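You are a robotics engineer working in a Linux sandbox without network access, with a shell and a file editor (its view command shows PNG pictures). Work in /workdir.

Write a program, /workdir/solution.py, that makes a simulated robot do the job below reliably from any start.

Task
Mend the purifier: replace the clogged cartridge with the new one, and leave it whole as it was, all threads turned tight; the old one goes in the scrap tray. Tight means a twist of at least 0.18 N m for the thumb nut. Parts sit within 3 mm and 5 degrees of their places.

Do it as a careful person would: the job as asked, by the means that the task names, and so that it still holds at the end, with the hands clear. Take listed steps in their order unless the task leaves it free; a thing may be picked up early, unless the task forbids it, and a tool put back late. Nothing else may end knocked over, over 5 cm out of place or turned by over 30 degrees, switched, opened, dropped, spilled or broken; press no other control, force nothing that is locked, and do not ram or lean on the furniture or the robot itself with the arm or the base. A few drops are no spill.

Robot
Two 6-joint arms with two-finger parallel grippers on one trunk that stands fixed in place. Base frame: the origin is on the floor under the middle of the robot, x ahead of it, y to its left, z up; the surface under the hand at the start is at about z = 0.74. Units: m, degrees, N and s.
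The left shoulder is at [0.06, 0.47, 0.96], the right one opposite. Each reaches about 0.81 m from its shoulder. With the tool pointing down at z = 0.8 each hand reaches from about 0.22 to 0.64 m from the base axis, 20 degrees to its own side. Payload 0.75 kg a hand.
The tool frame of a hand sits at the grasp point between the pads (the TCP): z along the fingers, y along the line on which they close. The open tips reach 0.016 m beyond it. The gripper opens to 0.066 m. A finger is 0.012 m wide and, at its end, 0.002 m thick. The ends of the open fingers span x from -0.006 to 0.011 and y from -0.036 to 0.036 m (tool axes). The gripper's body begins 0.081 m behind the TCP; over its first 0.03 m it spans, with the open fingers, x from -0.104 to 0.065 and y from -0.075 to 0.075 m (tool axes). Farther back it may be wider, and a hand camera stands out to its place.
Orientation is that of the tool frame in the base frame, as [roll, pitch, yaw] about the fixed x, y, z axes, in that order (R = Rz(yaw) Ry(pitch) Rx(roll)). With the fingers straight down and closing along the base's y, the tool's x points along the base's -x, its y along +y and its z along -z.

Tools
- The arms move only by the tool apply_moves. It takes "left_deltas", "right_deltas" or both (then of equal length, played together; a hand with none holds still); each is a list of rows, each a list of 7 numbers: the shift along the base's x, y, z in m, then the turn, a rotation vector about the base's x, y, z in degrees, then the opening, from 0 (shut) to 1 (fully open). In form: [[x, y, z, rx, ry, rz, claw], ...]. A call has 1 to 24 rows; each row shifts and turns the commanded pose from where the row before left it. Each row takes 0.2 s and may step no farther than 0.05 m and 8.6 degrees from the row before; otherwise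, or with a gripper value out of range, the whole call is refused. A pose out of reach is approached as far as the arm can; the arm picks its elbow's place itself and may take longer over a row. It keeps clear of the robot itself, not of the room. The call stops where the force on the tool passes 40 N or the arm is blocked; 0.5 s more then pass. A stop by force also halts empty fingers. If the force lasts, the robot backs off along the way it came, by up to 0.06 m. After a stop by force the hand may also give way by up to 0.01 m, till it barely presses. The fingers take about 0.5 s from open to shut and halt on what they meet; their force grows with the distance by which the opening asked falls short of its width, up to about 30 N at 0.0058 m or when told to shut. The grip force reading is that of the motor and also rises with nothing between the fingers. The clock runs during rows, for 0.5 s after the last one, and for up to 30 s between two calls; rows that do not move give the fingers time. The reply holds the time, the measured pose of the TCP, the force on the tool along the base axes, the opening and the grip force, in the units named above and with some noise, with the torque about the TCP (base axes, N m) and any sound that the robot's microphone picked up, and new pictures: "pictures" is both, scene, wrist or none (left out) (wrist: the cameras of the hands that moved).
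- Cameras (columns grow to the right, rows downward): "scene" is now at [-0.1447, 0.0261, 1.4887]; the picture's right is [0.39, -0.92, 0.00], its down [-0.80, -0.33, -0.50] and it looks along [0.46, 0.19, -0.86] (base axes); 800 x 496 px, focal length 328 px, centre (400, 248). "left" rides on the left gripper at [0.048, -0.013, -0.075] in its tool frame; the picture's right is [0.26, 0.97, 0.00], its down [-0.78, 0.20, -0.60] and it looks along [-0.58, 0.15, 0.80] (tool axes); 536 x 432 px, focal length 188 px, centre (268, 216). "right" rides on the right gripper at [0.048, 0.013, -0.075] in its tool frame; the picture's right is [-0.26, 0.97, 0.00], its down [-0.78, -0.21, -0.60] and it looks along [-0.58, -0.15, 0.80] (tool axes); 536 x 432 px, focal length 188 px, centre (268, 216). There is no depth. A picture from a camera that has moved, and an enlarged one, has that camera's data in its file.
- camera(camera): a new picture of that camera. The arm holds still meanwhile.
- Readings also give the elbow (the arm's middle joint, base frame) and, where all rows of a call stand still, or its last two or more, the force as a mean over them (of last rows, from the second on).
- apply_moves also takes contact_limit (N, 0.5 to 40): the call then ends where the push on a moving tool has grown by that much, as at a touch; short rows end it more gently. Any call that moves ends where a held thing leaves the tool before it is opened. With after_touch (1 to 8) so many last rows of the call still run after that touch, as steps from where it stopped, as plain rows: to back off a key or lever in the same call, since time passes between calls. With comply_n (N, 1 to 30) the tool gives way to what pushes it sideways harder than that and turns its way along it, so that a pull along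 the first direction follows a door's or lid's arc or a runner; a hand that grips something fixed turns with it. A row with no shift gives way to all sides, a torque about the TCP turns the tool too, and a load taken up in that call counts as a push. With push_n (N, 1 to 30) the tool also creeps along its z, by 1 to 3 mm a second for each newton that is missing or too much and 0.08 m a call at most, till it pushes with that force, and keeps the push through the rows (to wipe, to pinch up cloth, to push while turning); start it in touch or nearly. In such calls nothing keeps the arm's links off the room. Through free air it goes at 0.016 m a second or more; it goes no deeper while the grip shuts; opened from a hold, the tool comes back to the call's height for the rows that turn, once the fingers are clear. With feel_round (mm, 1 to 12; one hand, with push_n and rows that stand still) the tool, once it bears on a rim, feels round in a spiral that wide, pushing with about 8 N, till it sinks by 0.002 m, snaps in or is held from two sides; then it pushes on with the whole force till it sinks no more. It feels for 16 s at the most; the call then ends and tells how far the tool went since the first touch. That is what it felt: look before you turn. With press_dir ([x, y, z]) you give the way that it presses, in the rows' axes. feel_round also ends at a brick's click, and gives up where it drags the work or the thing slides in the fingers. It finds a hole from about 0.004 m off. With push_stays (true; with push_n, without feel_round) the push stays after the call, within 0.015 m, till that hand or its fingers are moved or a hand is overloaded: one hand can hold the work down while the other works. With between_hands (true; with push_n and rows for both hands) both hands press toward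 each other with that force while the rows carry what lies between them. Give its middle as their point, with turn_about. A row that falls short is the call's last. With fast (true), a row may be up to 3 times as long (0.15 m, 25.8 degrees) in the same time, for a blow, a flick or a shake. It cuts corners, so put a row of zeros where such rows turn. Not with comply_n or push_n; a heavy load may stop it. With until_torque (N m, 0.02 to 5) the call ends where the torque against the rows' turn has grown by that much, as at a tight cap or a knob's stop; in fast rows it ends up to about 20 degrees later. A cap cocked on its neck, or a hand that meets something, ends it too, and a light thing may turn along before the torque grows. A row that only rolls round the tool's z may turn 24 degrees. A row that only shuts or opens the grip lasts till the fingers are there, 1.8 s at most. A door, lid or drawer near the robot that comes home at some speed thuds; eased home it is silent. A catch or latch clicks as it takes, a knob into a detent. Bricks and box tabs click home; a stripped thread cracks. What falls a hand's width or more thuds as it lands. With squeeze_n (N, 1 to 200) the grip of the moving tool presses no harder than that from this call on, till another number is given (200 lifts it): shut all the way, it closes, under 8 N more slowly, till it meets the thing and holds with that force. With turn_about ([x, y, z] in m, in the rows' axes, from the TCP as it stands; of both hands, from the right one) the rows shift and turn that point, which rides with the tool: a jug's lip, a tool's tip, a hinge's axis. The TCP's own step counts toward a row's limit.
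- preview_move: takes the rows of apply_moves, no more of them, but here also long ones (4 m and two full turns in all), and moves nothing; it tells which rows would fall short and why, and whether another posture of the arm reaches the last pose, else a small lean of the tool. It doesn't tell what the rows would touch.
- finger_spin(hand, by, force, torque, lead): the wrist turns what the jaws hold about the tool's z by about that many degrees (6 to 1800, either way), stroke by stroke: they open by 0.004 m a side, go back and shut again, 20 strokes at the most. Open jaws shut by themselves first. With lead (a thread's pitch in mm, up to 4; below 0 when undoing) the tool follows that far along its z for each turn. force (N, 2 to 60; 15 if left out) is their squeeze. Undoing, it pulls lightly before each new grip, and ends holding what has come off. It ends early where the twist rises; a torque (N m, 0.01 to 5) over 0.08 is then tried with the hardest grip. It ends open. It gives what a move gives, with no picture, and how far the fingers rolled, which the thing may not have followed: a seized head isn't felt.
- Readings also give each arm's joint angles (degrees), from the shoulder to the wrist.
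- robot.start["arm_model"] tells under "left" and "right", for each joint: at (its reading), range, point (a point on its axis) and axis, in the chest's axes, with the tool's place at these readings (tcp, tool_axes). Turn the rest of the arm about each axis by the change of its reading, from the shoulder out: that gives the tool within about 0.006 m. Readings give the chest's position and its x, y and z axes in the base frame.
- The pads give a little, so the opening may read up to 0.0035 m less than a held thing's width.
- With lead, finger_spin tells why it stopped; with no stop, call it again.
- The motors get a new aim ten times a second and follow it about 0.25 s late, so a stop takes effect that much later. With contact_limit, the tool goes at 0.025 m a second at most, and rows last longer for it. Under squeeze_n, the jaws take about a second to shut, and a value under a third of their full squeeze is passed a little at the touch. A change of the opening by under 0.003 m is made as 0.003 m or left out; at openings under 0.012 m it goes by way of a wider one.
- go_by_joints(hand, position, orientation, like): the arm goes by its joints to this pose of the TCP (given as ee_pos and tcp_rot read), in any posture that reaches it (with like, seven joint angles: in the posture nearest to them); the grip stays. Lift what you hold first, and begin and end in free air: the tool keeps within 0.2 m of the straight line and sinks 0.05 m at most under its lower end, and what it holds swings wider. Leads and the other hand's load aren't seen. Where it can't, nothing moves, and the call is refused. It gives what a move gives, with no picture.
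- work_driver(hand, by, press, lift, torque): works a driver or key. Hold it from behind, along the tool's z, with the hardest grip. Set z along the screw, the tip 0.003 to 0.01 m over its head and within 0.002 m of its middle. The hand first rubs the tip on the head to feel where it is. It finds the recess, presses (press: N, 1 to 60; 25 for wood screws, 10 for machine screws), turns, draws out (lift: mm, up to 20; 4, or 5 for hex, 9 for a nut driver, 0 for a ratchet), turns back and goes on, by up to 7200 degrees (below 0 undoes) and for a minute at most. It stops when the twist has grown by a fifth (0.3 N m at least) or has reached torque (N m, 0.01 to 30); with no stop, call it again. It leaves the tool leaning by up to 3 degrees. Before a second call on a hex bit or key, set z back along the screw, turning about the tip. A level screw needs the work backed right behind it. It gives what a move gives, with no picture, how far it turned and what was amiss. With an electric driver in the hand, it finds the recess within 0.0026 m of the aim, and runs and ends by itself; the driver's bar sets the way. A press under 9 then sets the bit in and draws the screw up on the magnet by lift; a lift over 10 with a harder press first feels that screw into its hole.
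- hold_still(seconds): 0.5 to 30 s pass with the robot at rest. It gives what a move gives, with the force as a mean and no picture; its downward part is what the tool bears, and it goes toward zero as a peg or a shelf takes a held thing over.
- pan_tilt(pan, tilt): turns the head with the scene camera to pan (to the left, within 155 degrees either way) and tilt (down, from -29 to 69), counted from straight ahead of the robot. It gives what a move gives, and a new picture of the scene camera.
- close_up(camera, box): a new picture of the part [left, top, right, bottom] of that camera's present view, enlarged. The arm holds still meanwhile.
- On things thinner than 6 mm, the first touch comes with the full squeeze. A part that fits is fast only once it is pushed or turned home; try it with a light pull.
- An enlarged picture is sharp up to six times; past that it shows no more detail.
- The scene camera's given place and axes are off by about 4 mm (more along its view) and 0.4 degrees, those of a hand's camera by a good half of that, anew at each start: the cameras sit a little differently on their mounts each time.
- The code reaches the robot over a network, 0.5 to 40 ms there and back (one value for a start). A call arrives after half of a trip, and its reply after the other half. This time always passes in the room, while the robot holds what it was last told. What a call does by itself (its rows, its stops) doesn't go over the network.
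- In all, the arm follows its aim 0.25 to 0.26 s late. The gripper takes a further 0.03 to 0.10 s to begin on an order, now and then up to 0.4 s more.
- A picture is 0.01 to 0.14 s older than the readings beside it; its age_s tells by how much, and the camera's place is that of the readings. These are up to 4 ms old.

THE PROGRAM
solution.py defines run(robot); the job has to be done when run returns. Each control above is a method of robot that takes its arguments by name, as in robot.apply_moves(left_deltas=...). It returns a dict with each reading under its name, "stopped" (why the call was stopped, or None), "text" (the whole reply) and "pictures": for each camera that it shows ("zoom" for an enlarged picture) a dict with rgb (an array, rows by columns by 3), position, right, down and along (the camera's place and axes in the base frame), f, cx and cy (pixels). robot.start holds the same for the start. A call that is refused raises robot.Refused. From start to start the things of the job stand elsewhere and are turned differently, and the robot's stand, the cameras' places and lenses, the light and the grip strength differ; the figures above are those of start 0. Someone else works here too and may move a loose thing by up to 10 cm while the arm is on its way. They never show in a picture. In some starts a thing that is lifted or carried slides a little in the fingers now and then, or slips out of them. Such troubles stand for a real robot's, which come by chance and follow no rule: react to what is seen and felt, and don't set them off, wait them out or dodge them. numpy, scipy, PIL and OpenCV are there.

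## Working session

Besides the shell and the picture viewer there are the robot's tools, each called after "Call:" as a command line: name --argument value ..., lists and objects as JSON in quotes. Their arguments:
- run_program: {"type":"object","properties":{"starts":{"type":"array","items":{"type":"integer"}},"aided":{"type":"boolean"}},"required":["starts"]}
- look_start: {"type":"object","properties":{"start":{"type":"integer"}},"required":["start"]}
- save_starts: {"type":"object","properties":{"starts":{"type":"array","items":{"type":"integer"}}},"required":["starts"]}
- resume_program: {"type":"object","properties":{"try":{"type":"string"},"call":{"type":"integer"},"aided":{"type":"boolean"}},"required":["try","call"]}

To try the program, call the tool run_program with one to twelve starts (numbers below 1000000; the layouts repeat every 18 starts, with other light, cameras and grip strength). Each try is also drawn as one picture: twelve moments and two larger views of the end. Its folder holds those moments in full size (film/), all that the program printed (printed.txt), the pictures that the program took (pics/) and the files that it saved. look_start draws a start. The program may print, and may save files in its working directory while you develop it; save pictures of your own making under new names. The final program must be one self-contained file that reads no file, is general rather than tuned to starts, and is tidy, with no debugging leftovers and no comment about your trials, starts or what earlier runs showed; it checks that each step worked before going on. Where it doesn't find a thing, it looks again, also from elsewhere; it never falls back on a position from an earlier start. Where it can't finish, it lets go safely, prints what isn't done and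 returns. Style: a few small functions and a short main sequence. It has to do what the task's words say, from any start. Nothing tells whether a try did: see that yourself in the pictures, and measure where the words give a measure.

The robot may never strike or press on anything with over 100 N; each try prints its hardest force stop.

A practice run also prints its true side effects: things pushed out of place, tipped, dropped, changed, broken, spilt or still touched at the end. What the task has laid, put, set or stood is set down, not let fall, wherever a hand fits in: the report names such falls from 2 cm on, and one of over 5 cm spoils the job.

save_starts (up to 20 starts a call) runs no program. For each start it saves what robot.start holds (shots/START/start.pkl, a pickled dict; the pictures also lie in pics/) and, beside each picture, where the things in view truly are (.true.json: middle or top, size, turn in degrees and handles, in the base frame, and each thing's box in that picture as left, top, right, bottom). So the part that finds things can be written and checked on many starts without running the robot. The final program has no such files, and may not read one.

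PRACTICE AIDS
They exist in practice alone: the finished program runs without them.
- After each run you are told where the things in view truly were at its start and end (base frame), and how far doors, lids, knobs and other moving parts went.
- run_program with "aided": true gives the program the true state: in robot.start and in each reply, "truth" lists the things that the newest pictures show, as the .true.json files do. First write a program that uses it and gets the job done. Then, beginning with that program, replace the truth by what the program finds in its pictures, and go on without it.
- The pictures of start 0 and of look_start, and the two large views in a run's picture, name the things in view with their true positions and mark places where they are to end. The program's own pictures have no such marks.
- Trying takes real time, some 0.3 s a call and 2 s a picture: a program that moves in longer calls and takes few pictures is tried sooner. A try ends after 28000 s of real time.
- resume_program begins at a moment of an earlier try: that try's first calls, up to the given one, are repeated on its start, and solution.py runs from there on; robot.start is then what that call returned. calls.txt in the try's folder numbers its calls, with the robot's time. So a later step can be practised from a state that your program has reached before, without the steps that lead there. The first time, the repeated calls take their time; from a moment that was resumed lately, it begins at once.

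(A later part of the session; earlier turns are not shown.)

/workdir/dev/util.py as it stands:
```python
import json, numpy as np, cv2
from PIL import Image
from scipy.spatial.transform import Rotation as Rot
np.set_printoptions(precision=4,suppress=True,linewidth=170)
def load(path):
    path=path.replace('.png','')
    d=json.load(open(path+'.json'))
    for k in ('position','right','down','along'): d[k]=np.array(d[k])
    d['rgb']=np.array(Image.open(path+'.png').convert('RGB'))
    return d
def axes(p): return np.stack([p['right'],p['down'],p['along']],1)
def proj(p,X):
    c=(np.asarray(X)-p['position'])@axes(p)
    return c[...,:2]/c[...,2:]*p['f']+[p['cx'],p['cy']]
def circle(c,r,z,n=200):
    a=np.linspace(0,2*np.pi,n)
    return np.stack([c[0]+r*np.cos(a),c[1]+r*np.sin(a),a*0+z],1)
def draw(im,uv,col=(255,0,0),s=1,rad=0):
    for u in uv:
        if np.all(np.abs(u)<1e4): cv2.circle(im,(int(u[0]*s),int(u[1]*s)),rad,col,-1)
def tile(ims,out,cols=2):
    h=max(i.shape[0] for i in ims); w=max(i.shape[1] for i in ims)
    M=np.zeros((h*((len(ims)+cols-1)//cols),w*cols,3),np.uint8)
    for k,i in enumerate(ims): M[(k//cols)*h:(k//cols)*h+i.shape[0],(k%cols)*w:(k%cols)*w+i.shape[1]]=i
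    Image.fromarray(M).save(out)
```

```bash
cd /workdir && tail -n +331 part3.py; cat harness.py
```

```text
    on_rod = part in bench.stack
    bench.place_stack()
    bench.other(arm).withdraw()
    arm.grip(part.opening)
    for back, reach in ((0.10, 0.025), (0.032, 0.006)):
        R = grasp_posture(bench, arm, part)
        arm.travel(arm.within_reach(part.tcp(R) - back * R[:, 2], R), R)
        if on_rod:
            see_purifier(bench, reach)
        elif not see(arm, part, reach, tilt=(0.1, 0.003) if part.lying else 0.003):
            raise Trouble(f"the {part.name} is not where it was")
    R = grasp_posture(bench, arm, part) if part.lying else R
    for back in (0.016, 0.004, 0.0):
        arm.go(part.tcp(R) - back * R[:, 2], R, step=0.006)
    take(bench, arm, part)
    rise = ROD + 0.01 - part.seat if on_rod else 0.03
    arm.go(arm.pose[0] + UP * rise, R, step=0.008, touch=True)


def hand_over(bench, giver):
    """Pass a cartridge to the other hand, which takes it by the free end."""
    part, taker = giver.load, bench.other(giver)
    toward = np.array([0.0, giver.sign, 0.0])
    taker.withdraw()
    taker.grip(OPEN)
    sideways = [tool_axes(-arm.sign * np.pi / 2, np.pi / 2) @ turn(UP * arm.sign * roll)
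                for arm, roll in ((giver, -np.pi / 2), (taker, np.pi))]
    R = tool_axes(giver.sign * np.pi / 2) if part.across else sideways[0]
    R = align(R @ part.in_hand[1][:, 2], toward) @ R
    giver.travel(MEETING - toward * part.height / 2 - R @ part.in_hand[0], R)
    part.ride(giver)
    part.flip()
    for back, reach, depth in ((0.11, 0.03, 0.02), (0.06, 0.008, 0.005), (0.032, 0.005, 0.003)):
        R = align(sideways[1][:, 2], -part.axes[:, 2]) @ sideways[1]
        taker.go(part.tcp(R) - back * R[:, 2], R)
        if not see(taker, part, reach, depth, 0.05):
            raise Trouble(f"the {taker.side} hand does not see the {part.name} that it is to take")
    for back in (0.016, 0.0):
        taker.go(part.tcp(R) - back * R[:, 2], R, step=0.006)
    take(bench, taker, part)
    giver.load, part.lean = None, 0.0
    giver.grip(OPEN)
    p, R = giver.pose
    giver.go(p - 0.07 * R[:, 2], R, step=0.012)
    giver.withdraw()


def pass_to(bench, arm, part):
    """Hand a cartridge over till this hand has it by one end."""
    while bench.holder(part) is not arm or part.across:
        hand_over(bench, bench.holder(part))


def upright(part, R):
    """These tool axes, turned so that the held part stands straight."""
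    return align(R @ part.in_hand[1][:, 2], UP) @ R


def lower(arm, foot, R, beyond):
    """Let the load down in short steps till something bears it; how far above this point its foot is then."""
    goal, z = foot - R @ arm.load.in_hand[0], arm.pose[0][2]
    while z > goal[2] - beyond and arm.support < TOUCH:
        z -= 0.0025 if arm.support < 0.6 * TOUCH else 0.001
        if not arm.move(np.r_[goal[:2], z], R, touch=True):
            break
    return arm.pose[0][2] - goal[2]


def set_down(bench, arm, spot):
    """Stand the load on this spot, let go, and look that it stands."""
    part = arm.load
    R = posture(bench, arm, part, spot + UP * part.hold, part.lean)[1]
    arm.travel(spot + UP * 0.04 - R @ part.in_hand[0], R)
    see_held(arm)
    R = upright(part, R)
    arm.go(spot + UP * 0.011 - R @ part.in_hand[0], R, step=0.007)
    arm.trim(spot, part.in_hand[0])
    lower(arm, spot, R, 0.016)
    let_go(arm)
    part.axes = np.eye(3)
    bench.loose.append(part)
    arm.go(arm.pose[0] - 0.045 * R[:, 2], R, step=0.01)
    if not see(arm, part, 0.008):
        raise Trouble(f"the {part.name} does not stand where it was put")


def park(bench, part):
    set_down(bench, bench.worker, bench.block.foot + UP * bench.block.height if part is bench.ring else part.spot)


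def book_spots(bench):
    booked = []
    for part in (bench.block, bench.housing, bench.nut):
        part.spot = free_spot(bench, bench.worker, part, bench.lean * (part is not bench.nut), booked)
        booked.append(part)


def make_ready(bench, part):
    """Stand a cartridge that lies on its side, or that is out of reach, before the working hand."""
    if not bench.holder(part):
        reach = posture(bench, bench.worker, part, part.foot + UP * part.hold, bench.lean)[0]
        if part in bench.stack or reach > 0 and not part.lying:
            return
        pick(bench, bench.nearest_arm(part.foot), part)
    pass_to(bench, bench.worker, part)
    set_down(bench, bench.worker, free_spot(bench, bench.worker, part, 0.0))


def scrap(bench, part):
    """Stand the old cartridge in the tray, with whichever hand reaches there."""
    arm = bench.nearest_arm(bench.tray)
    pass_to(bench, arm, part)
    for view in wide_views(bench, arm, bench.tray + 0.06 * unit((bench.tray - arm.points[1]) * [1, 1, 0])):
        middle, inside = tray_middle(view)
        if inside > 0.04:
            bench.tray = middle
            set_down(bench, arm, middle)
            return arm.withdraw()
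    raise Trouble("the scrap tray is nowhere to be seen")


def over_rod(bench, R, stages):
    """Bring the load's hole over the rod, down through these heights of its foot; the tool axes for it."""
    arm, part = bench.worker, bench.worker.load
    arm.travel(arm.within_reach(bench.body.foot + UP * (ROD + 0.025) - R @ part.in_hand[0], R), R)
    see_held(arm)
    R = upright(part, R)
    for height, reach in zip(stages, (0.025, 0.004, 0.004)):
        see_purifier(bench, reach)
        arm.go(bench.body.foot + UP * height - R @ part.in_hand[0], R, step=0.006)
    return R


def slide_on(bench, R, entry):
    """Lower the load to its seat; where it catches, lift it a little and try beside that place."""
    arm, part, gap = bench.worker, bench.worker.load, 1.0
    for nudge in NUDGES:
        seat = bench.body.foot + UP * part.seat + nudge
        if gap > entry - part.seat - 0.004:
            arm.trim(seat, part.in_hand[0] + part.in_hand[1][:, 2] * (ROD - entry))
        swing = align(UP, UP - nudge / part.height * (gap < 0.012))
        gap = lower(arm, seat, swing @ R, 0.012)
        if gap < (0.0055 if part is bench.housing else 0.015):
            return
        arm.move(arm.pose[0] + UP * 0.005, R, touch=True)
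        see_held(arm)
        see_purifier(bench)
    raise Trouble(f"the {part.name} does not go down the rod")


def is_seated(bench, part):
    """Look from over the rod whether a part sits at its place."""
    arm = bench.worker
    R = rod_posture(bench, part, bench.lean)[1]
    arm.travel(arm.within_reach(bench.body.foot + UP * (ROD + 0.03) - R @ part.pad, R), R)
    see_purifier(bench, 0.025)
    seat = part.foot[2]
    return see(arm, part, 0.004) and part.foot[2] < seat + 0.004


def thread(bench, part):
    """Put the held part back on the rod, and look that it sits at its place."""
    arm = bench.worker
    entry = ROD - 0.094 * (part is bench.housing)
    R = over_rod(bench, rod_posture(bench, part, part.lean)[1], (ROD + 0.014, entry + 0.012, entry + 0.006))
    slide_on(bench, R, entry)
    let_go(arm)
    bench.stack.append(part)
    arm.go(arm.pose[0] + UP * max(0.03, TABLE + ROD + 0.025 - arm.pose[0][2]), R, step=0.012)
    if not is_seated(bench, part):
        raise Trouble(f"the {part.name} does not sit at its place")


def hover_over_nut(bench):
    arm, nut = bench.worker, bench.nut
    R = tool_axes(arm.bearing(nut.foot))
    bench.other(arm).withdraw()
    arm.grip(nut.opening)
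    arm.travel(arm.within_reach(nut.tcp(R) + UP * 0.05, R), R)
    see_purifier(bench, 0.025)
    arm.go(nut.tcp(R) + UP * 0.014, R, step=0.008)
    arm.go(nut.tcp(R), R, step=0.006)


def grip_nut(bench, twist):
    """Roll the open hand to this twist, centre it on the nut and close it."""
    arm, nut = bench.worker, bench.nut
    bench.place_stack()
    if arm.adrift or np.linalg.norm(nut.tcp(arm.pose[1]) - arm.pose[0]) > 0.01:
        hover_over_nut(bench)
    arm.roll(twist - arm.twist)
    see_purifier(bench)
    if see(arm, nut, 0.004):
        nut.lift = (nut.lift + nut.foot[2] - bench.body.foot[2] - nut.seat) / 2
        bench.place_stack()
    R = tool_axes(arm.bearing(nut.foot) + np.radians(twist))
    if np.linalg.norm(nut.tcp(R) - arm.pose[0]) > 0.002:
        arm.move(nut.tcp(R), R)
    arm.trim(nut.foot, nut.pad)
    shut_on(arm, nut)


def comes_away(arm):
    """Pull lightly on what the fingers hold: true if it follows, else the hand eases back."""
    p, R = arm.pose
    for rise in np.arange(0.001, 0.013, 0.0015):
        arm.move(p + UP * rise, R, touch=True)
        if arm.support < -7.0:
            break
        if arm.pose[0][2] > p[2] + 0.0055:
            return True
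    arm.move(p, R, touch=True)
    return False


def unscrew(bench):
    """Turn the nut off, stroke by stroke, till it follows a light pull."""
    arm, nut = bench.worker, bench.nut
    for _ in range(16):
        grip_nut(bench, -STROKE)
        nut.sit_in(arm)
        arm.roll(2 * STROKE)
        nut.lift += LEAD
        if nut.lift > 0.0055 and comes_away(arm) and arm.width > nut.width - 0.006:
            arm.load = nut
            return bench.stack.remove(nut)
        arm.grip(nut.opening)
    raise Trouble("the thumb nut does not come off")


def start_nut(bench, nut):
    """Set the held nut on the rod's tip and turn it till its thread holds against a light pull."""
    arm = bench.worker
    for nudge in NUDGES[::2]:
        R = over_rod(bench, tool_axes(arm.bearing(bench.body.foot) + np.radians(STROKE)), (ROD + 0.012, ROD + 0.005))
        arm.trim(bench.body.foot + nudge, nut.in_hand[0])
        lower(arm, bench.body.foot + UP * ROD + nudge, R, 0.012)
        arm.roll(-STROKE - arm.twist, step=12)
        if not comes_away(arm):
            let_go(arm)
            nut.lift = 0.007
            return bench.stack.append(nut)
    raise Trouble("the thumb nut does not take the thread")


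def tighten(bench):
    """Run the nut down, slowly near its seat, and turn on till the wrist reads well over the twist asked."""
    arm, nut = bench.worker, bench.nut
    for _ in range(16):
        grip_nut(bench, STROKE)
        stopped = not arm.roll(-STROKE - arm.twist, step=3 if nut.lift < 0.0035 else 15, until_torque=0.2)
        for _ in range(10):
            if arm.torque > TIGHT or not stopped and arm.torque < 0.12:
                break
            arm.roll(-1.5)
        tight = arm.torque > TIGHT
        nut.lift -= LEAD * (not stopped)
        arm.grip(nut.opening)
        if tight and nut.lift > 0.005:
            raise Trouble("the thumb nut jams above its seat")
        if tight:
            return
    raise Trouble("the thumb nut does not get tight")


def carry(bench, part, deliver):
    """Take a part from wherever it is now, unless a hand has it already, and deliver it."""
    if deliver is thread and part in bench.stack and is_seated(bench, part):
        return
    if part is bench.nut and part in bench.stack:
        unscrew(bench)
    if part is bench.new:
        make_ready(bench, part)
    if not bench.holder(part):
        pick(bench, bench.nearest_arm(part.foot) if part is bench.old and part in bench.loose else bench.worker, part)
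    deliver(bench, part)


def back_off(bench, arm):
    """After a mishap: note where a lost load must have gone, and get the hand clear."""
    if arm.lost_load:
        part = arm.load
        let_go(arm)
        on_rod = np.linalg.norm((part.foot - bench.body.foot)[:2]) < 0.008 and part.foot[2] < TABLE + ROD + 0.012
        (bench.stack if on_rod else bench.loose).append(part)
        part.foot, part.axes = np.r_[part.foot[:2], TABLE], np.eye(3)
    if not arm.load and arm.claw < 0.5:
        arm.grip(max(0.045, arm.width + 0.012))
    p, R = arm.pose
    if p[2] < 1.0 and R[2, 2] < -0.7:
        arm.move(p + UP * 0.05, R, step=0.012, touch=True)
    elif R[2, 2] > -0.7 and not arm.load:
        arm.move(p - 0.05 * R[:, 2], R, step=0.012, touch=True)


def persist(bench, part, step):
    """Run a step; after a mishap, look for its part again and start the step anew."""
    for attempt in range(5):
        try:
            if attempt:
                for arm in bench.arms:
                    back_off(bench, arm)
                if part in bench.loose:
                    find(bench, part)
                elif attempt > 1 and bench.worker:
                    find(bench, bench.body)
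                if attempt > 2 and part in bench.stack and not is_seated(bench, part):
                    bench.stack.remove(part)
                    bench.loose.append(part)
                    find(bench, part)
            return step()
        except (Trouble, bench.robot.Refused) as trouble:
            print("Mishap:", trouble)
    raise Trouble("the mishaps go on")


def clear_hands(bench):
    """Stand whatever a hand still holds on the table, and take both hands away."""
    for arm in bench.arms:
        try:
            if arm.load:
                back_off(bench, arm)
            if arm.load:
                set_down(bench, arm, free_spot(bench, arm, arm.load, arm.load.lean))
        except (Trouble, bench.robot.Refused) as trouble:
            print("Mishap:", trouble)
        try:
            back_off(bench, arm)
            arm.withdraw()
        except (Trouble, bench.robot.Refused) as trouble:
            print("Mishap:", trouble)


def steps(bench):
    """The job as a list of steps: what each is, the part that it concerns, and how it is done."""
    def moving(words, parts, deliver):
        return [(words.format(part.name), part, partial(carry, bench, part, deliver)) for part in parts]

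    return [("look the table over", None, partial(survey, bench)),
            ("stand the new cartridge ready", bench.new, partial(make_ready, bench, bench.new)),
            ("find room for the parts", None, partial(book_spots, bench)),
            *moving("take the {} off", (bench.nut, bench.housing, bench.block, bench.ring), park),
            *moving("put the {} in the scrap tray", (bench.old,), scrap),
            *moving("put the {} on", (bench.new, bench.ring, bench.block, bench.housing), thread),
            *moving("start the {} on its thread", (bench.nut,), start_nut),
            ("turn the thumb nut tight", bench.nut, partial(tighten, bench))]


def run(robot):
    bench = Bench(robot)
    todo = steps(bench)
    try:
        while todo:
            persist(bench, *todo[0][1:])
            todo.pop(0)
    except Trouble:
        print("Not done:", "; ".join(step[0] for step in todo))
    clear_hands(bench)


import pickle, json, time, os, traceback, builtins
np.set_printoptions(precision=4,suppress=True,linewidth=190)
OUT=open('out.txt','w')
def say(*a):
    builtins.print(*a,file=OUT); OUT.flush()
def print(*a):
    builtins.print(*[str(x)[:110] for x in a]); say('!!',*a)
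class Spy:
    def __init__(s,robot,tape=None):
        s.r=robot; s.Refused=robot.Refused; s.n=0; s.old=tape or []; s.start=s.old[0][2] if tape else robot.start
        s.truth=s.start.get('truth'); s.tape=[('start',{},s.start)]; s.cpu=time.process_time()
    def __getattr__(s,name):
        def f(**kw):
            cpu=time.process_time()-s.cpu; s.n+=1
            if s.n<len(s.old):
                assert s.old[s.n][0]==name,(s.n,name,s.old[s.n][0]); r=s.old[s.n][2]
            else: r=getattr(s.r,name)(**kw)
            s.tape.append((name,kw,r)); s.cpu=time.process_time()
            if r.get('truth'): s.truth=r['truth']
            side=kw.get('hand') or ('left' if 'left_deltas' in kw else 'right' if 'right_deltas' in kw else None)
            slow=f'cpu={cpu:.1f}' if cpu>1.5 else ''
            if side:
                extra=r['text'].split('clock:')[0].strip(); arm=ARMS[side]
                opts={k:v for k,v in kw.items() if 'deltas' not in k and k!='hand'}
                q=np.radians(r[side+'_joint angles'])[JOINTS]; p=np.array(r[side+'_ee_pos']); p=(p+arm.fk(q+arm.offsets)[0]-arm.fk(q)[0]-[0,0,TABLE])*1000
                say(f"   #{s.n} t={r['clock']} {side[0]} p={p.round(1).tolist()} F={r[side+'_wrist_force']} Mz={r[side+'_moment'][2]} j4={r[side+'_joint angles'][3]} j7={r[side+'_joint angles'][6]} w={r[side+'_width']}",opts or '',(r['stopped'] or '').split(' (the readings')[0],extra if extra not in('done','') else '',[(k,v) for k,v in r.items() if k!='text' and isinstance(v,(str,list)) and not k.startswith(('left','right','chest','stopped','truth','head'))] or '',slow)
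            else: say(f"   #{s.n} {name}",slow)
            return r
        return f
VIEWS=[]; ARMS={}; FITS=[]
_init=View.__init__
def _view(s,arm,pic):
    _init(s,arm,pic); s.n=arm.robot.n
    VIEWS.append(dict(n=s.n,side=arm.side,pic=pic,width=arm.width,offsets=arm.offsets.copy(),eye=arm.eye.copy(),read=s.read,truth=arm.robot.truth))
View.__init__=_view
_ainit=Arm.__init__
def _arm(s,robot,side): ARMS[side]=s; _ainit(s,robot,side)
Arm.__init__=_arm
mm=lambda v:(np.asarray(v)*1000).round(1).tolist()
_fit=fit; QUIET=[0]
def fit(view,shape,p,R=np.eye(3),reach=0.01,depth=0.003,tilt=0.001,cover=None):
    out=_fit(view,shape,p,R,reach,depth,tilt,cover)
    FITS.append(dict(n=view.n,shape=(shape.solids,shape.rims,shape.sides),p=p,R=R,args=(reach,depth,tilt),cover=cover and ((cover[0].solids,cover[0].rims,cover[0].sides),cover[1],cover[2]),out=out))
    if not QUIET[0]: say(f'      fit@{view.n} q={out[0]:.2f} moved={mm(out[1]-p)} at={mm(out[1]-[0,0,TABLE])} axis={mm(out[2][:,2])}')
    return out
def _wrap(name,show=False,quiet=False):
    f=globals()[name]
    def g(*a,**k):
        if not quiet: say(f'> {name}',*[getattr(x,'name',None) or getattr(x,'side','') if isinstance(x,(Part,Arm)) else '' for x in a])
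        QUIET[0]+=quiet
        try: r=f(*a,**k)
        finally: QUIET[0]-=quiet
        if show: say(f'< {name}',show(r,*a))
        return r
    globals()[name]=g
def tru(name):
    return [(t['name'],t.get('centre'),t.get('yaw'),t.get('tilt')) for t in ARMS['left'].robot.truth or [] if t['name'] in name]
for _n in 'find_tray survey pick hand_over set_down scrap thread unscrew start_nut tighten back_off hover_over_nut'.split(): _wrap(_n)
_wrap('comes_away',lambda r,a:r)
_wrap('see_held',lambda r,a:(mm(a.load.in_hand[0]),mm(a.load.in_hand[1][:,2])))
_wrap('find',lambda r,b,p:(p.foot,p.axes[:,2]))
_wrap('fit_whole',lambda r,v,n:(v.n,round(r[0],2),r[1],r[2][:,2]),True)
_wrap('calibrate',lambda r,b,a:(r[0],np.degrees(a.offsets)))
_wrap('calibrate_camera',lambda r,a:(mm(a.eye-a.given_eye)))
_wrap('free_spot',lambda r,b,*_:(r,np.degrees(b.lean)))
_wrap('tray_middle',lambda r,v:r)
_wrap('lower',lambda r,a,foot,*_:(mm(r),mm(foot-[0,0,TABLE]),mm(a.load.in_hand[0])))
_wrap('over_rod',lambda r,b,*_:(mm(b.worker.pose[0]+b.worker.pose[1]@b.worker.load.in_hand[0]-b.body.foot),tru(('thumb nut','new cartridge','purifier base'))))
_wrap('take',lambda r,b,a,p:(mm(p.in_hand[0]),mm(p.in_hand[1][:,2])))
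_wrap('grip_nut',lambda r,b,t:(mm(b.worker.pose[0]-b.nut.tcp(b.worker.pose[1])),mm(b.nut.lift),tru(('thumb nut','purifier base'))))
_run=run
def run(robot):
    tape=None
    if os.path.exists('/workdir/resume.txt'):
        name,n=open('/workdir/resume.txt').read().split(); tape=pickle.load(open(f'/workdir/runs/{name}/views.pkl','rb'))[2][:int(n)+1]
    robot=Spy(robot,tape)
    try: _run(robot)
    except Exception: say(traceback.format_exc()); print('ERR',traceback.format_exc()[-100:])
    finally: pickle.dump((VIEWS,robot.start,robot.tape,FITS),open('views.pkl','wb'))
```

Call:
run_program --starts '[120,121,122,123,124,125,130,134,137,135,128,127]' --aided true

```text
start 120: the program ran to its end; ended at 858 s after 642 calls; force stops 0; side effects: none; picture: runs/014_start120/film.png
truly, at the start (base frame, m): purifier base middle [0.363, 0.015, 0.811], turned -75.0 degrees; centring ring middle [0.361, 0.022, 0.766], turned -75.0 degrees; centring ring middle [0.361, 0.022, 0.834], turned -75.0 degrees; carbon block middle [0.361, 0.022, 0.849], turned -75.0 degrees; clear housing middle [0.361, 0.022, 0.812], turned -75.0 degrees; housing lid middle [0.361, 0.022, 0.864], turned -75.0 degrees; new cartridge middle [0.394, 0.259, 0.78], turned -158.0 degrees; thumb nut middle [0.361, 0.022, 0.879], turned -75.0 degrees; clogged cartridge middle [0.361, 0.022, 0.8], turned -75.0 degrees; filter scrap top [0.344, -0.233, 0.744], turned -124.0 degrees; scrap tray middle [0.344, -0.233, 0.755], turned -124.0 degrees; leaflet middle [0.619, -0.181, 0.873], turned -81.0 degrees; parts board middle [0.411, 0.3, 0.752], turned -95.0 degrees
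truly, at the end (base frame, m): purifier base middle [0.358, 0.019, 0.811], turned -80.0 degrees; centring ring middle [0.357, 0.026, 0.766], turned -81.0 degrees; centring ring middle [0.357, 0.026, 0.834], turned -80.0 degrees; carbon block middle [0.358, 0.026, 0.849], turned -95.0 degrees; clear housing middle [0.358, 0.026, 0.812], turned -80.0 degrees; housing lid middle [0.357, 0.026, 0.864], turned -82.0 degrees; new cartridge middle [0.358, 0.026, 0.8], turned -153.0 degrees; thumb nut middle [0.357, 0.026, 0.879], turned -72.0 degrees; clogged cartridge middle [0.345, -0.238, 0.774], turned -158.0 degrees; filter scrap top [0.344, -0.233, 0.744], turned -124.0 degrees; scrap tray middle [0.344, -0.233, 0.755], turned -124.0 degrees; parts board middle [0.411, 0.3, 0.752], turned -95.0 degrees; leaflet middle [0.619, -0.181, 0.873], turned -81.0 degrees

start 121: the program ran to its end; ended at 787 s after 605 calls; force stops 0; side effects: none; picture: runs/014_start121/film.png
truly, at the start (base frame, m): purifier base middle [0.316, 0.005, 0.811], turned -58.0 degrees; centring ring middle [0.312, 0.011, 0.766], turned -58.0 degrees; centring ring middle [0.312, 0.011, 0.834], turned -58.0 degrees; carbon block middle [0.312, 0.011, 0.849], turned -58.0 degrees; clear housing middle [0.312, 0.011, 0.812], turned -58.0 degrees; housing lid middle [0.312, 0.011, 0.864], turned -58.0 degrees; new cartridge middle [0.393, 0.24, 0.78], turned 104.0 degrees; thumb nut middle [0.312, 0.011, 0.879], turned -58.0 degrees; clogged cartridge middle [0.312, 0.011, 0.8], turned -58.0 degrees; filter scrap top [0.408, -0.315, 0.744], turned -84.0 degrees; leaflet middle [0.587, -0.181, 0.873], turned -91.0 degrees; scrap tray middle [0.408, -0.315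, 0.755], turned -84.0 degrees; parts board middle [0.421, 0.227, 0.752], turned -97.0 degrees
truly, at the end (base frame, m): purifier base middle [0.304, -0.014, 0.811], turned -57.0 degrees; centring ring middle [0.299, -0.008, 0.766], turned -56.0 degrees; centring ring middle [0.3, -0.008, 0.834], turned -57.0 degrees; carbon block middle [0.3, -0.008, 0.849], turned -57.0 degrees; clear housing middle [0.299, -0.006, 0.812], turned -57.0 degrees; housing lid middle [0.299, -0.007, 0.864], turned -61.0 degrees; new cartridge middle [0.299, -0.008, 0.8], turned 140.0 degrees; thumb nut middle [0.299, -0.007, 0.879], turned -69.0 degrees; clogged cartridge middle [0.405, -0.314, 0.774], turned 169.0 degrees; filter scrap top [0.409, -0.315, 0.744], turned -84.0 degrees; scrap tray middle [0.409, -0.315, 0.755], turned -84.0 degrees; parts board middle [0.421, 0.227, 0.752], turned -97.0 degrees; leaflet middle [0.587, -0.181, 0.873], turned -91.0 degrees

start 122: the program ran to its end; ended at 784 s after 618 calls; force stops 0; side effects: none; picture: runs/014_start122/film.png
truly, at the start (base frame, m): purifier base middle [0.354, 0.072, 0.811], turned -55.0 degrees; centring ring middle [0.35, 0.078, 0.766], turned -55.0 degrees; centring ring middle [0.35, 0.078, 0.834], turned -55.0 degrees; carbon block middle [0.35, 0.078, 0.849], turned -55.0 degrees; clear housing middle [0.35, 0.078, 0.812], turned -55.0 degrees; housing lid middle [0.35, 0.078, 0.864], turned -55.0 degrees; new cartridge middle [0.502, 0.281, 0.78], turned -128.0 degrees; thumb nut middle [0.35, 0.078, 0.879], turned -55.0 degrees; clogged cartridge middle [0.35, 0.078, 0.8], turned -55.0 degrees; filter scrap top [0.499, -0.31, 0.744], turned -105.0 degrees; parts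 board middle [0.484, 0.256, 0.752], turned -109.0 degrees; scrap tray middle [0.499, -0.31, 0.755], turned -105.0 degrees; leaflet middle [0.728, -0.16, 0.873], turned -89.0 degrees
truly, at the end (base frame, m): purifier base middle [0.351, 0.072, 0.811], turned -58.0 degrees; centring ring middle [0.347, 0.079, 0.766], turned -57.0 degrees; centring ring middle [0.347, 0.078, 0.834], turned -59.0 degrees; carbon block middle [0.347, 0.078, 0.849], turned -59.0 degrees; clear housing middle [0.347, 0.078, 0.812], turned -58.0 degrees; housing lid middle [0.348, 0.079, 0.864], turned -60.0 degrees; new cartridge middle [0.347, 0.078, 0.8], turned -101.0 degrees; thumb nut middle [0.347, 0.079, 0.879], turned -38.0 degrees; clogged cartridge middle [0.496, -0.318, 0.774], turned 171.0 degrees; filter scrap top [0.499, -0.309, 0.744], turned -105.0 degrees; parts board middle [0.484, 0.256, 0.752], turned -109.0 degrees; scrap tray middle [0.499, -0.309, 0.755], turned -105.0 degrees

start 123: the program ran to its end; ended at 882 s after 679 calls; force stops 0; side effects: none; picture: runs/014_start123/film.png
truly, at the start (base frame, m): purifier base middle [0.383, 0.022, 0.811], turned -97.0 degrees; centring ring middle [0.384, 0.029, 0.766], turned -97.0 degrees; centring ring middle [0.384, 0.029, 0.834], turned -97.0 degrees; carbon block middle [0.384, 0.029, 0.849], turned -97.0 degrees; clear housing middle [0.384, 0.029, 0.812], turned -97.0 degrees; housing lid middle [0.384, 0.029, 0.864], turned -97.0 degrees; new cartridge middle [0.442, 0.33, 0.759], turned -166.0 degrees; thumb nut middle [0.384, 0.029, 0.879], turned -97.0 degrees; clogged cartridge middle [0.384, 0.029, 0.8], turned -97.0 degrees; filter scrap top [0.438, -0.282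, 0.744], turned -98.0 degrees; scrap tray middle [0.438, -0.282, 0.755], turned -98.0 degrees; parts board middle [0.5, 0.217, 0.752], turned -98.0 degrees; leaflet middle [0.703, -0.132, 0.873], turned -85.0 degrees
truly, at the end (base frame, m): purifier base middle [0.385, 0.022, 0.811], turned -80.0 degrees; centring ring middle [0.384, 0.029, 0.766], turned -80.0 degrees; centring ring middle [0.384, 0.029, 0.834], turned -80.0 degrees; carbon block middle [0.384, 0.029, 0.849], turned -80.0 degrees; clear housing middle [0.385, 0.03, 0.812], turned -80.0 degrees; housing lid middle [0.384, 0.03, 0.864], turned -81.0 degrees; new cartridge middle [0.384, 0.029, 0.8], turned 100.0 degrees; thumb nut middle [0.383, 0.03, 0.879], turned -113.0 degrees; clogged cartridge middle [0.442, -0.28, 0.774], turned 161.0 degrees; filter scrap top [0.438, -0.282, 0.744], turned -98.0 degrees; scrap tray middle [0.438, -0.282, 0.755], turned -98.0 degrees; parts board middle [0.5, 0.217, 0.752], turned -98.0 degrees

start 124: the program ran to its end; ended at 936 s after 689 calls; force stops 0; side effects: none; picture: runs/014_start124/film.png
truly, at the start (base frame, m): purifier base middle [0.355, 0.131, 0.811], turned -43.0 degrees; centring ring middle [0.349, 0.136, 0.766], turned -43.0 degrees; centring ring middle [0.349, 0.136, 0.834], turned -43.0 degrees; carbon block middle [0.349, 0.136, 0.849], turned -43.0 degrees; clear housing middle [0.349, 0.136, 0.812], turned -43.0 degrees; housing lid middle [0.349, 0.136, 0.864], turned -43.0 degrees; new cartridge middle [0.393, 0.423, 0.76], turned 4.0 degrees; thumb nut middle [0.349, 0.136, 0.879], turned -43.0 degrees; clogged cartridge middle [0.349, 0.136, 0.8], turned -43.0 degrees; filter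 scrap top [0.347, -0.172, 0.744], turned -62.0 degrees; scrap tray middle [0.347, -0.172, 0.755], turned -62.0 degrees; parts board middle [0.417, 0.319, 0.752], turned -90.0 degrees; leaflet middle [0.623, -0.151, 0.873], turned -89.0 degrees
truly, at the end (base frame, m): purifier base middle [0.343, 0.133, 0.811], turned -52.0 degrees; centring ring middle [0.339, 0.14, 0.766], turned -52.0 degrees; centring ring middle [0.338, 0.14, 0.834], turned -67.0 degrees; carbon block middle [0.338, 0.14, 0.849], turned -52.0 degrees; clear housing middle [0.337, 0.139, 0.812], turned -56.0 degrees; housing lid middle [0.338, 0.139, 0.864], turned -55.0 degrees; new cartridge middle [0.338, 0.14, 0.8], turned -61.0 degrees; thumb nut middle [0.338, 0.139, 0.879], turned -40.0 degrees; clogged cartridge middle [0.347, -0.174, 0.774], turned -158.0 degrees; filter scrap top [0.347, -0.172, 0.744], turned -62.0 degrees; parts board middle [0.417, 0.319, 0.752], turned -90.0 degrees; scrap tray middle [0.347, -0.172, 0.755], turned -62.0 degrees

start 125: the program ran to its end; ended at 843 s after 662 calls; force stops 0; side effects: none; picture: runs/014_start125/film.png
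truly, at the start (base frame, m): purifier base middle [0.361, 0.06, 0.811], turned -76.0 degrees; centring ring middle [0.359, 0.067, 0.766], turned -76.0 degrees; centring ring middle [0.359, 0.067, 0.834], turned -76.0 degrees; carbon block middle [0.359, 0.067, 0.849], turned -76.0 degrees; clear housing middle [0.359, 0.067, 0.812], turned -76.0 degrees; housing lid middle [0.359, 0.067, 0.864], turned -76.0 degrees; new cartridge middle [0.401, 0.265, 0.78], turned 110.0 degrees; thumb nut middle [0.359, 0.067, 0.879], turned -76.0 degrees; clogged cartridge middle [0.359, 0.067, 0.8], turned -76.0 degrees; filter scrap top [0.397, -0.268, 0.744], turned -112.0 degrees; parts board middle [0.408, 0.3, 0.752], turned -90.0 degrees; scrap tray middle [0.397, -0.268, 0.755], turned -112.0 degrees; leaflet middle [0.608, -0.133, 0.873], turned -90.0 degrees
truly, at the end (base frame, m): purifier base middle [0.355, 0.058, 0.811], turned -76.0 degrees; centring ring middle [0.353, 0.065, 0.766], turned -79.0 degrees; centring ring middle [0.353, 0.065, 0.834], turned -79.0 degrees; carbon block middle [0.353, 0.065, 0.849], turned -77.0 degrees; clear housing middle [0.353, 0.065, 0.812], turned -78.0 degrees; housing lid middle [0.354, 0.066, 0.864], turned -79.0 degrees; new cartridge middle [0.353, 0.064, 0.8], turned 127.0 degrees; thumb nut middle [0.354, 0.065, 0.879], turned -132.0 degrees; clogged cartridge middle [0.398, -0.271, 0.774], turned -170.0 degrees; filter scrap top [0.397, -0.268, 0.744], turned -112.0 degrees; parts board middle [0.408, 0.3, 0.752], turned -90.0 degrees; scrap tray middle [0.397, -0.268, 0.755], turned -112.0 degrees

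start 130: the program ran to its end; ended at 980 s after 754 calls; force stops 0; side effects: none; picture: runs/014_start130/film.png
truly, at the start (base frame, m): purifier base middle [0.479, 0.078, 0.811], turned -138.0 degrees; centring ring middle [0.485, 0.083, 0.834], turned -138.0 degrees; carbon block middle [0.485, 0.083, 0.849], turned -138.0 degrees; clear housing middle [0.485, 0.083, 0.812], turned -138.0 degrees; housing lid middle [0.485, 0.083, 0.864], turned -138.0 degrees; new cartridge middle [0.512, 0.219, 0.759], turned 82.0 degrees; thumb nut middle [0.485, 0.083, 0.879], turned -138.0 degrees; clogged cartridge middle [0.485, 0.083, 0.8], turned -138.0 degrees; filter scrap top [0.375, -0.314, 0.744], turned -70.0 degrees; parts board middle [0.408, 0.25, 0.752], turned -90.0 degrees; scrap tray middle [0.375, -0.314, 0.755], turned -70.0 degrees
truly, at the end (base frame, m): purifier base middle [0.479, 0.08, 0.811], turned -138.0 degrees; centring ring middle [0.485, 0.084, 0.766], turned -138.0 degrees; centring ring middle [0.484, 0.085, 0.834], turned -135.0 degrees; carbon block middle [0.484, 0.085, 0.849], turned -136.0 degrees; clear housing middle [0.485, 0.085, 0.812], turned -142.0 degrees; housing lid middle [0.485, 0.085, 0.864], turned -154.0 degrees; new cartridge middle [0.484, 0.085, 0.8], turned -102.0 degrees; thumb nut middle [0.485, 0.085, 0.879], turned 173.0 degrees; clogged cartridge middle [0.377, -0.321, 0.774], turned -170.0 degrees; filter scrap top [0.375, -0.314, 0.744], turned -70.0 degrees; scrap tray middle [0.375, -0.314, 0.755], turned -70.0 degrees; parts board middle [0.408, 0.25, 0.752], turned -90.0 degrees; leaflet middle [0.625, -0.253, 0.873], turned -82.0 degrees
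Mishap: the fingers bear on something before they have the carbon block
Mishap: the fingers missed the thumb nut

start 134: the program ran to its end; ended at 945 s after 687 calls; force stops 0; side effects: none; picture: runs/014_start134/film.png
truly, at the start (base frame, m): purifier base middle [0.424, 0.094, 0.811], turned -24.0 degrees; carbon block middle [0.417, 0.097, 0.849], turned -24.0 degrees; clear housing middle [0.417, 0.097, 0.812], turned -24.0 degrees; housing lid middle [0.417, 0.097, 0.864], turned -24.0 degrees; new cartridge middle [0.403, 0.359, 0.759], turned 173.0 degrees; thumb nut middle [0.417, 0.097, 0.879], turned -24.0 degrees; clogged cartridge middle [0.417, 0.097, 0.8], turned -24.0 degrees; filter scrap top [0.339, -0.302, 0.744], turned -83.0 degrees; parts board middle [0.373, 0.253, 0.752], turned -90.0 degrees; leaflet middle [0.545, -0.222, 0.873], turned -88.0 degrees; scrap tray middle [0.339, -0.302, 0.755], turned -83.0 degrees
truly, at the end (base frame, m): purifier base middle [0.376, 0.102, 0.811], turned -81.0 degrees; carbon block middle [0.375, 0.109, 0.849], turned -7.0 degrees; clear housing middle [0.375, 0.11, 0.812], turned -82.0 degrees; housing lid middle [0.375, 0.11, 0.864], turned -81.0 degrees; new cartridge middle [0.375, 0.108, 0.8], turned -53.0 degrees; thumb nut middle [0.375, 0.109, 0.879], turned -74.0 degrees; clogged cartridge middle [0.336, -0.306, 0.774], turned 15.0 degrees; filter scrap top [0.339, -0.302, 0.744], turned -83.0 degrees; scrap tray middle [0.339, -0.302, 0.755], turned -83.0 degrees; parts board middle [0.373, 0.253, 0.752], turned -90.0 degrees; leaflet middle [0.545, -0.222, 0.873], turned -88.0 degrees

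start 137: the program ran to its end; ended at 451 s after 307 calls; force stops 0; side effects: none; picture: runs/014_start137/film.png
truly, at the start (base frame, m): purifier base middle [0.354, 0.022, 0.811], turned -75.0 degrees; centring ring middle [0.352, 0.029, 0.766], turned -75.0 degrees; centring ring middle [0.352, 0.029, 0.834], turned -75.0 degrees; carbon block middle [0.352, 0.029, 0.849], turned -75.0 degrees; clear housing middle [0.352, 0.029, 0.812], turned -75.0 degrees; housing lid middle [0.352, 0.029, 0.864], turned -75.0 degrees; new cartridge middle [0.4, 0.278, 0.78], turned -64.0 degrees; thumb nut middle [0.352, 0.029, 0.879], turned -75.0 degrees; clogged cartridge middle [0.352, 0.029, 0.8], turned -75.0 degrees; filter scrap top [0.341, -0.286, 0.744], turned -102.0 degrees; parts board middle [0.372, 0.25, 0.752], turned -98.0 degrees; leaflet middle [0.552, -0.209, 0.873], turned -91.0 degrees; scrap tray middle [0.341, -0.286, 0.755], turned -102.0 degrees
truly, at the end (base frame, m): purifier base middle [0.351, 0.014, 0.811], turned -67.0 degrees; centring ring middle [0.348, 0.021, 0.766], turned -67.0 degrees; centring ring middle [0.261, 0.304, 0.766], turned -49.0 degrees; carbon block middle [0.261, 0.304, 0.751], turned -49.0 degrees; clear housing middle [0.261, 0.175, 0.79], turned -81.0 degrees; housing lid middle [0.26, 0.174, 0.842], turned -81.0 degrees; new cartridge middle [0.4, 0.278, 0.78], turned -64.0 degrees; thumb nut middle [0.5, 0.329, 0.747], turned -153.0 degrees; clogged cartridge middle [0.479, 0.239, 0.77], turned -83.0 degrees; filter scrap top [0.341, -0.286, 0.744], turned -102.0 degrees; scrap tray middle [0.341, -0.286, 0.755], turned -102.0 degrees; parts board middle [0.372, 0.25, 0.752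], turned -98.0 degrees; leaflet middle [0.552, -0.209, 0.873], turned -91.0 degrees
Mishap: the right hand does not see the clogged cartridge that it is to take
Mishap: the right hand does not see the clogged cartridge that it is to take
Mishap: the right hand does not see the clogged cartridge that it is to take
Mishap: the right hand does not see the clogged cartridge that it is to take
Mishap: the right hand does not see the clogged cartridge that it is to take
Not done: put the clogged cartridge in the scrap tray; put the new cartridge on; put the centring ring on; put the carbo

start 135: the program ran to its end; ended at 1164 s after 828 calls; force stops 0; side effects: none; picture: runs/014_start135/film.png
truly, at the start (base frame, m): purifier base middle [0.426, -0.132, 0.811], turned -139.0 degrees; centring ring middle [0.432, -0.127, 0.766], turned -139.0 degrees; centring ring middle [0.432, -0.127, 0.834], turned -139.0 degrees; carbon block middle [0.432, -0.127, 0.849], turned -139.0 degrees; clear housing middle [0.432, -0.127, 0.812], turned -139.0 degrees; housing lid middle [0.432, -0.127, 0.864], turned -139.0 degrees; new cartridge middle [0.428, 0.143, 0.78], turned -37.0 degrees; thumb nut middle [0.432, -0.127, 0.879], turned -139.0 degrees; clogged cartridge middle [0.432, -0.127, 0.8], turned -139.0 degrees; filter scrap top [0.443, -0.374, 0.744], turned -98.0 degrees; parts board middle [0.477, 0.137, 0.752], turned -110.0 degrees; scrap tray middle [0.443, -0.374, 0.755], turned -98.0 degrees; leaflet middle [0.659, -0.265, 0.873], turned -94.0 degrees
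truly, at the end (base frame, m): purifier base middle [0.425, -0.133, 0.811], turned -138.0 degrees; centring ring middle [0.431, -0.128, 0.766], turned -139.0 degrees; centring ring middle [0.431, -0.128, 0.834], turned -152.0 degrees; carbon block middle [0.432, -0.128, 0.849], turned -147.0 degrees; clear housing middle [0.432, -0.129, 0.812], turned -139.0 degrees; housing lid middle [0.431, -0.128, 0.864], turned -148.0 degrees; new cartridge middle [0.431, -0.129, 0.8], turned 148.0 degrees; thumb nut middle [0.431, -0.128, 0.879], turned -128.0 degrees; clogged cartridge middle [0.438, -0.374, 0.774], turned 125.0 degrees; filter scrap top [0.443, -0.374, 0.744], turned -98.0 degrees; scrap tray middle [0.443, -0.374, 0.755], turned -98.0 degrees; parts board middle [0.477, 0.137, 0.752], turned -110.0 degrees; leaflet middle [0.659, -0.265, 0.873], turned -94.0 degrees
Mishap: the thumb nut does not take the thread

start 128: the program ran to its end; ended at 845 s after 638 calls; force stops 0; side effects: none; picture: runs/014_start128/film.png
truly, at the start (base frame, m): purifier base middle [0.378, -0.032, 0.811], turned -63.0 degrees; centring ring middle [0.375, -0.025, 0.766], turned -63.0 degrees; centring ring middle [0.375, -0.025, 0.834], turned -63.0 degrees; carbon block middle [0.375, -0.025, 0.849], turned -63.0 degrees; clear housing middle [0.375, -0.025, 0.812], turned -63.0 degrees; housing lid middle [0.375, -0.025, 0.864], turned -63.0 degrees; new cartridge middle [0.476, 0.297, 0.78], turned 63.0 degrees; thumb nut middle [0.375, -0.025, 0.879], turned -63.0 degrees; clogged cartridge middle [0.375, -0.025, 0.8], turned -63.0 degrees; filter scrap top [0.415, -0.267, 0.744], turned -92.0 degrees; scrap tray middle [0.415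, -0.267, 0.755], turned -92.0 degrees; parts board middle [0.501, 0.253, 0.752], turned -122.0 degrees; leaflet middle [0.661, -0.204, 0.873], turned -83.0 degrees
truly, at the end (base frame, m): purifier base middle [0.376, -0.032, 0.811], turned -61.0 degrees; centring ring middle [0.373, -0.025, 0.766], turned -62.0 degrees; centring ring middle [0.373, -0.025, 0.834], turned -61.0 degrees; carbon block middle [0.373, -0.025, 0.849], turned -62.0 degrees; clear housing middle [0.373, -0.025, 0.812], turned -62.0 degrees; housing lid middle [0.373, -0.025, 0.864], turned -52.0 degrees; new cartridge middle [0.373, -0.025, 0.8], turned -17.0 degrees; thumb nut middle [0.373, -0.026, 0.879], turned -53.0 degrees; clogged cartridge middle [0.42, -0.266, 0.774], turned -54.0 degrees; filter scrap top [0.415, -0.267, 0.744], turned -92.0 degrees; scrap tray middle [0.415, -0.267, 0.755], turned -92.0 degrees; parts board middle [0.501, 0.253, 0.752], turned -122.0 degrees

start 127: the program ran to its end; ended at 920 s after 686 calls; force stops 0; side effects: none; picture: runs/014_start127/film.png
truly, at the start (base frame, m): purifier base middle [0.352, 0.033, 0.811], turned -126.0 degrees; centring ring middle [0.356, 0.039, 0.766], turned -126.0 degrees; centring ring middle [0.356, 0.039, 0.834], turned -126.0 degrees; carbon block middle [0.356, 0.039, 0.849], turned -126.0 degrees; clear housing middle [0.356, 0.039, 0.812], turned -126.0 degrees; housing lid middle [0.356, 0.039, 0.864], turned -126.0 degrees; new cartridge middle [0.416, 0.297, 0.759], turned 4.0 degrees; thumb nut middle [0.356, 0.039, 0.879], turned -126.0 degrees; clogged cartridge middle [0.356, 0.039, 0.8], turned -126.0 degrees; filter scrap top [0.379, -0.326, 0.744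], turned -71.0 degrees; parts board middle [0.407, 0.195, 0.752], turned -91.0 degrees; scrap tray middle [0.379, -0.326, 0.755], turned -71.0 degrees; leaflet middle [0.623, -0.235, 0.873], turned -94.0 degrees
truly, at the end (base frame, m): purifier base middle [0.357, 0.034, 0.811], turned -134.0 degrees; centring ring middle [0.363, 0.039, 0.766], turned -134.0 degrees; centring ring middle [0.363, 0.039, 0.834], turned -138.0 degrees; carbon block middle [0.364, 0.039, 0.849], turned -135.0 degrees; clear housing middle [0.364, 0.04, 0.812], turned -134.0 degrees; housing lid middle [0.363, 0.039, 0.864], turned -135.0 degrees; new cartridge middle [0.364, 0.039, 0.8], turned -48.0 degrees; thumb nut middle [0.363, 0.039, 0.879], turned -102.0 degrees; clogged cartridge middle [0.38, -0.338, 0.774], turned -176.0 degrees; filter scrap top [0.379, -0.326, 0.744], turned -71.0 degrees; scrap tray middle [0.379, -0.326, 0.755], turned -71.0 degrees; parts board middle [0.407, 0.195, 0.752], turned -91.0 degrees; leaflet middle [0.623, -0.235, 0.873], turned -94.0 degrees
```

```bash
cd /workdir && cat dev/drift.py dev/gaps.py dev/log.sh dev/fo.py && python dev/drift.py runs/014_start134 runs/014_start121 runs/014_start123 runs/014_start124 2>&1 | head -120
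```

```text
# drift.py RUN... : where the purifier moved, by phase (aided runs)
from lib import *
import re
for run in sys.argv[1:]:
    V,start,tape,F=pickle.load(open('/workdir/runs/'+run+'/views.pkl','rb')); ph={}; cur=''
    for l in open('/workdir/runs/'+run+'/out.txt'):
        if l.startswith('> ') and l.split()[1] in 'survey pick hand_over set_down scrap thread unscrew start_nut tighten back_off'.split(): cur=l.split()[1][:6]+':'+l.split()[-1][:4]
        m=re.match(r'   #(\d+)',l)
        if m: ph[int(m[1])]=cur
    last=None; out=[]
    for i,(n,kw,r) in enumerate(tape):
        for t in r.get('truth') or []:
            if t['name']=='purifier base':
                c=np.r_[np.array(t['centre'][:2])*1000,t['yaw']]
                if last is None: last=c
                if np.abs(c-last).max()>=2.5: out.append(f"{i}{ph.get(i)}{(c-last).round().astype(int).tolist()}".replace(' ','')); last=c
    print(run[9:],*out)
import re,sys
for run in sys.argv[1:]:
    L=open('/workdir/runs/'+run+'/out.txt').read().replace('np.float64','').replace('np.float32','').split('\n'); ctx=''; out=[]
    for l in L:
        if l.startswith('< calibrate_camera'): out.append('cam'+re.sub(r'(\d\.\d\d)\d+',r'\1',l[19:]).replace(' ',''))
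        if l.startswith(('> thread','> set_down','> start_nut')): ctx=l.split()[1][:3]+(l.split()[2][:3] if 'thread' in l else '')
        elif l.startswith('< lower'): out.append(ctx+':'+l[9:].split(',')[0])
    print(run[9:],*out)
#!/bin/bash
# log.sh RUN FROM TO
sed -n "$2,$3p" /workdir/runs/$1/out.txt | grep -v -E '^   #[0-9]+ (close_up|camera) *$' | sed -E 's/np.float64//g; s/ +$//; s/, /,/g; s/^ +//; s/purifier base/pb/g; s/thumb nut/nut/g' | cut -c1-${4:-200}
# fo.py RUN COLS SCALE n... : overlay the logged fits
from lib import *
g=source('part1.py','part2.py'); run=sys.argv[1]
W,start=views(g,run); F=fits(run); ims=[]
for n in map(int,sys.argv[4:]):
    fs=sorted([f for f in F if f['n']==n],key=lambda f:-f['out'][0])[:2]
    ims.append(overlay(g,W[n],[(shape_of(g,f['shape']),f['out'][1],f['out'][2]) for f in fs],float(sys.argv[3])))
tile(ims,'/workdir/pics/a.png',int(sys.argv[2]))
Traceback (most recent call last):
  File "/workdir/dev/drift.py", line 5, in <module>
    V,start,tape,F=pickle.load(open('/workdir/runs/'+run+'/views.pkl','rb')); ph={}; cur=''
                               ~~~~^^^^^^^^^^^^^^^^^^^^^^^^^^^^^^^^^^^^^^^^
FileNotFoundError: [Errno 2] No such file or directory: '/workdir/runs/runs/014_start134/views.pkl'
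```

```bash
cd /workdir && cat dev/lib.py
```

```text
import sys, pickle, numpy as np, cv2
sys.path.insert(0,'/workdir/dev')
from util import tile
np.set_printoptions(precision=4,suppress=True,linewidth=170)
def source(*parts):
    g={}
    exec(compile(''.join(open('/workdir/'+p).read() for p in parts),'sol','exec'),g)
    return g
class Fake:
    def __init__(s,start): s.start=start
class Lazy(dict):
    def __getitem__(s,n):
        v=dict.__getitem__(s,n); g=s.g
        a=g['Arm'](Fake(s.start),v['side']); a.offsets=v['offsets']; a.eye=v['eye']; a.read=v['read']; a.width=v['width']
        w=g['View'](a,v['pic']); w.truth=v['truth']; w.n=v['n']; return w
_C={}
def load(run):
    if run not in _C: _C.clear(); _C[run]=pickle.load(open('/workdir/runs/'+run+'/views.pkl',"rb"))
    return _C[run]
def views(g,run):
    V,start=load(run)[:2]; out=Lazy({v['n']:v for v in V}); out.g=g; out.start=start
    return out,start
def overlay(g,w,items,s=2):
    im=cv2.resize(w.rgb,None,fx=s,fy=s,interpolation=cv2.INTER_CUBIC)
    for it,col in zip(items,[(255,0,0),(0,255,0),(255,0,255),(0,255,255),(255,255,0)]*3):
        X,uv,n=g['trace'](w,*it)
        for u in uv: cv2.circle(im,(int((u[0]+.5)*s),int((u[1]+.5)*s)),1,col,-1)
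    cv2.putText(im,str(getattr(w,'n','')),(5,25),0,0.8,(255,255,0),2)
    return im
def shape_of(g,s):
    return g['Shape'](*[1000*np.array(x) for x in s])
def fits(run):
    return load(run)[3]
def shrunk(g,w,k):
    import copy
    v=copy.copy(w); v.rgb=cv2.resize(w.rgb,None,fx=1/k,fy=1/k,interpolation=cv2.INTER_AREA); v.f=w.f/k; v.centre=(w.centre+.5)/k-.5
    v.log=np.log(cv2.GaussianBlur(v.rgb.astype(np.float32),(0,0),1.0)+15); v.slopes=[cv2.Sobel(v.log,-1,*o)/8 for o in ((1,0),(0,1))]
    return v
```

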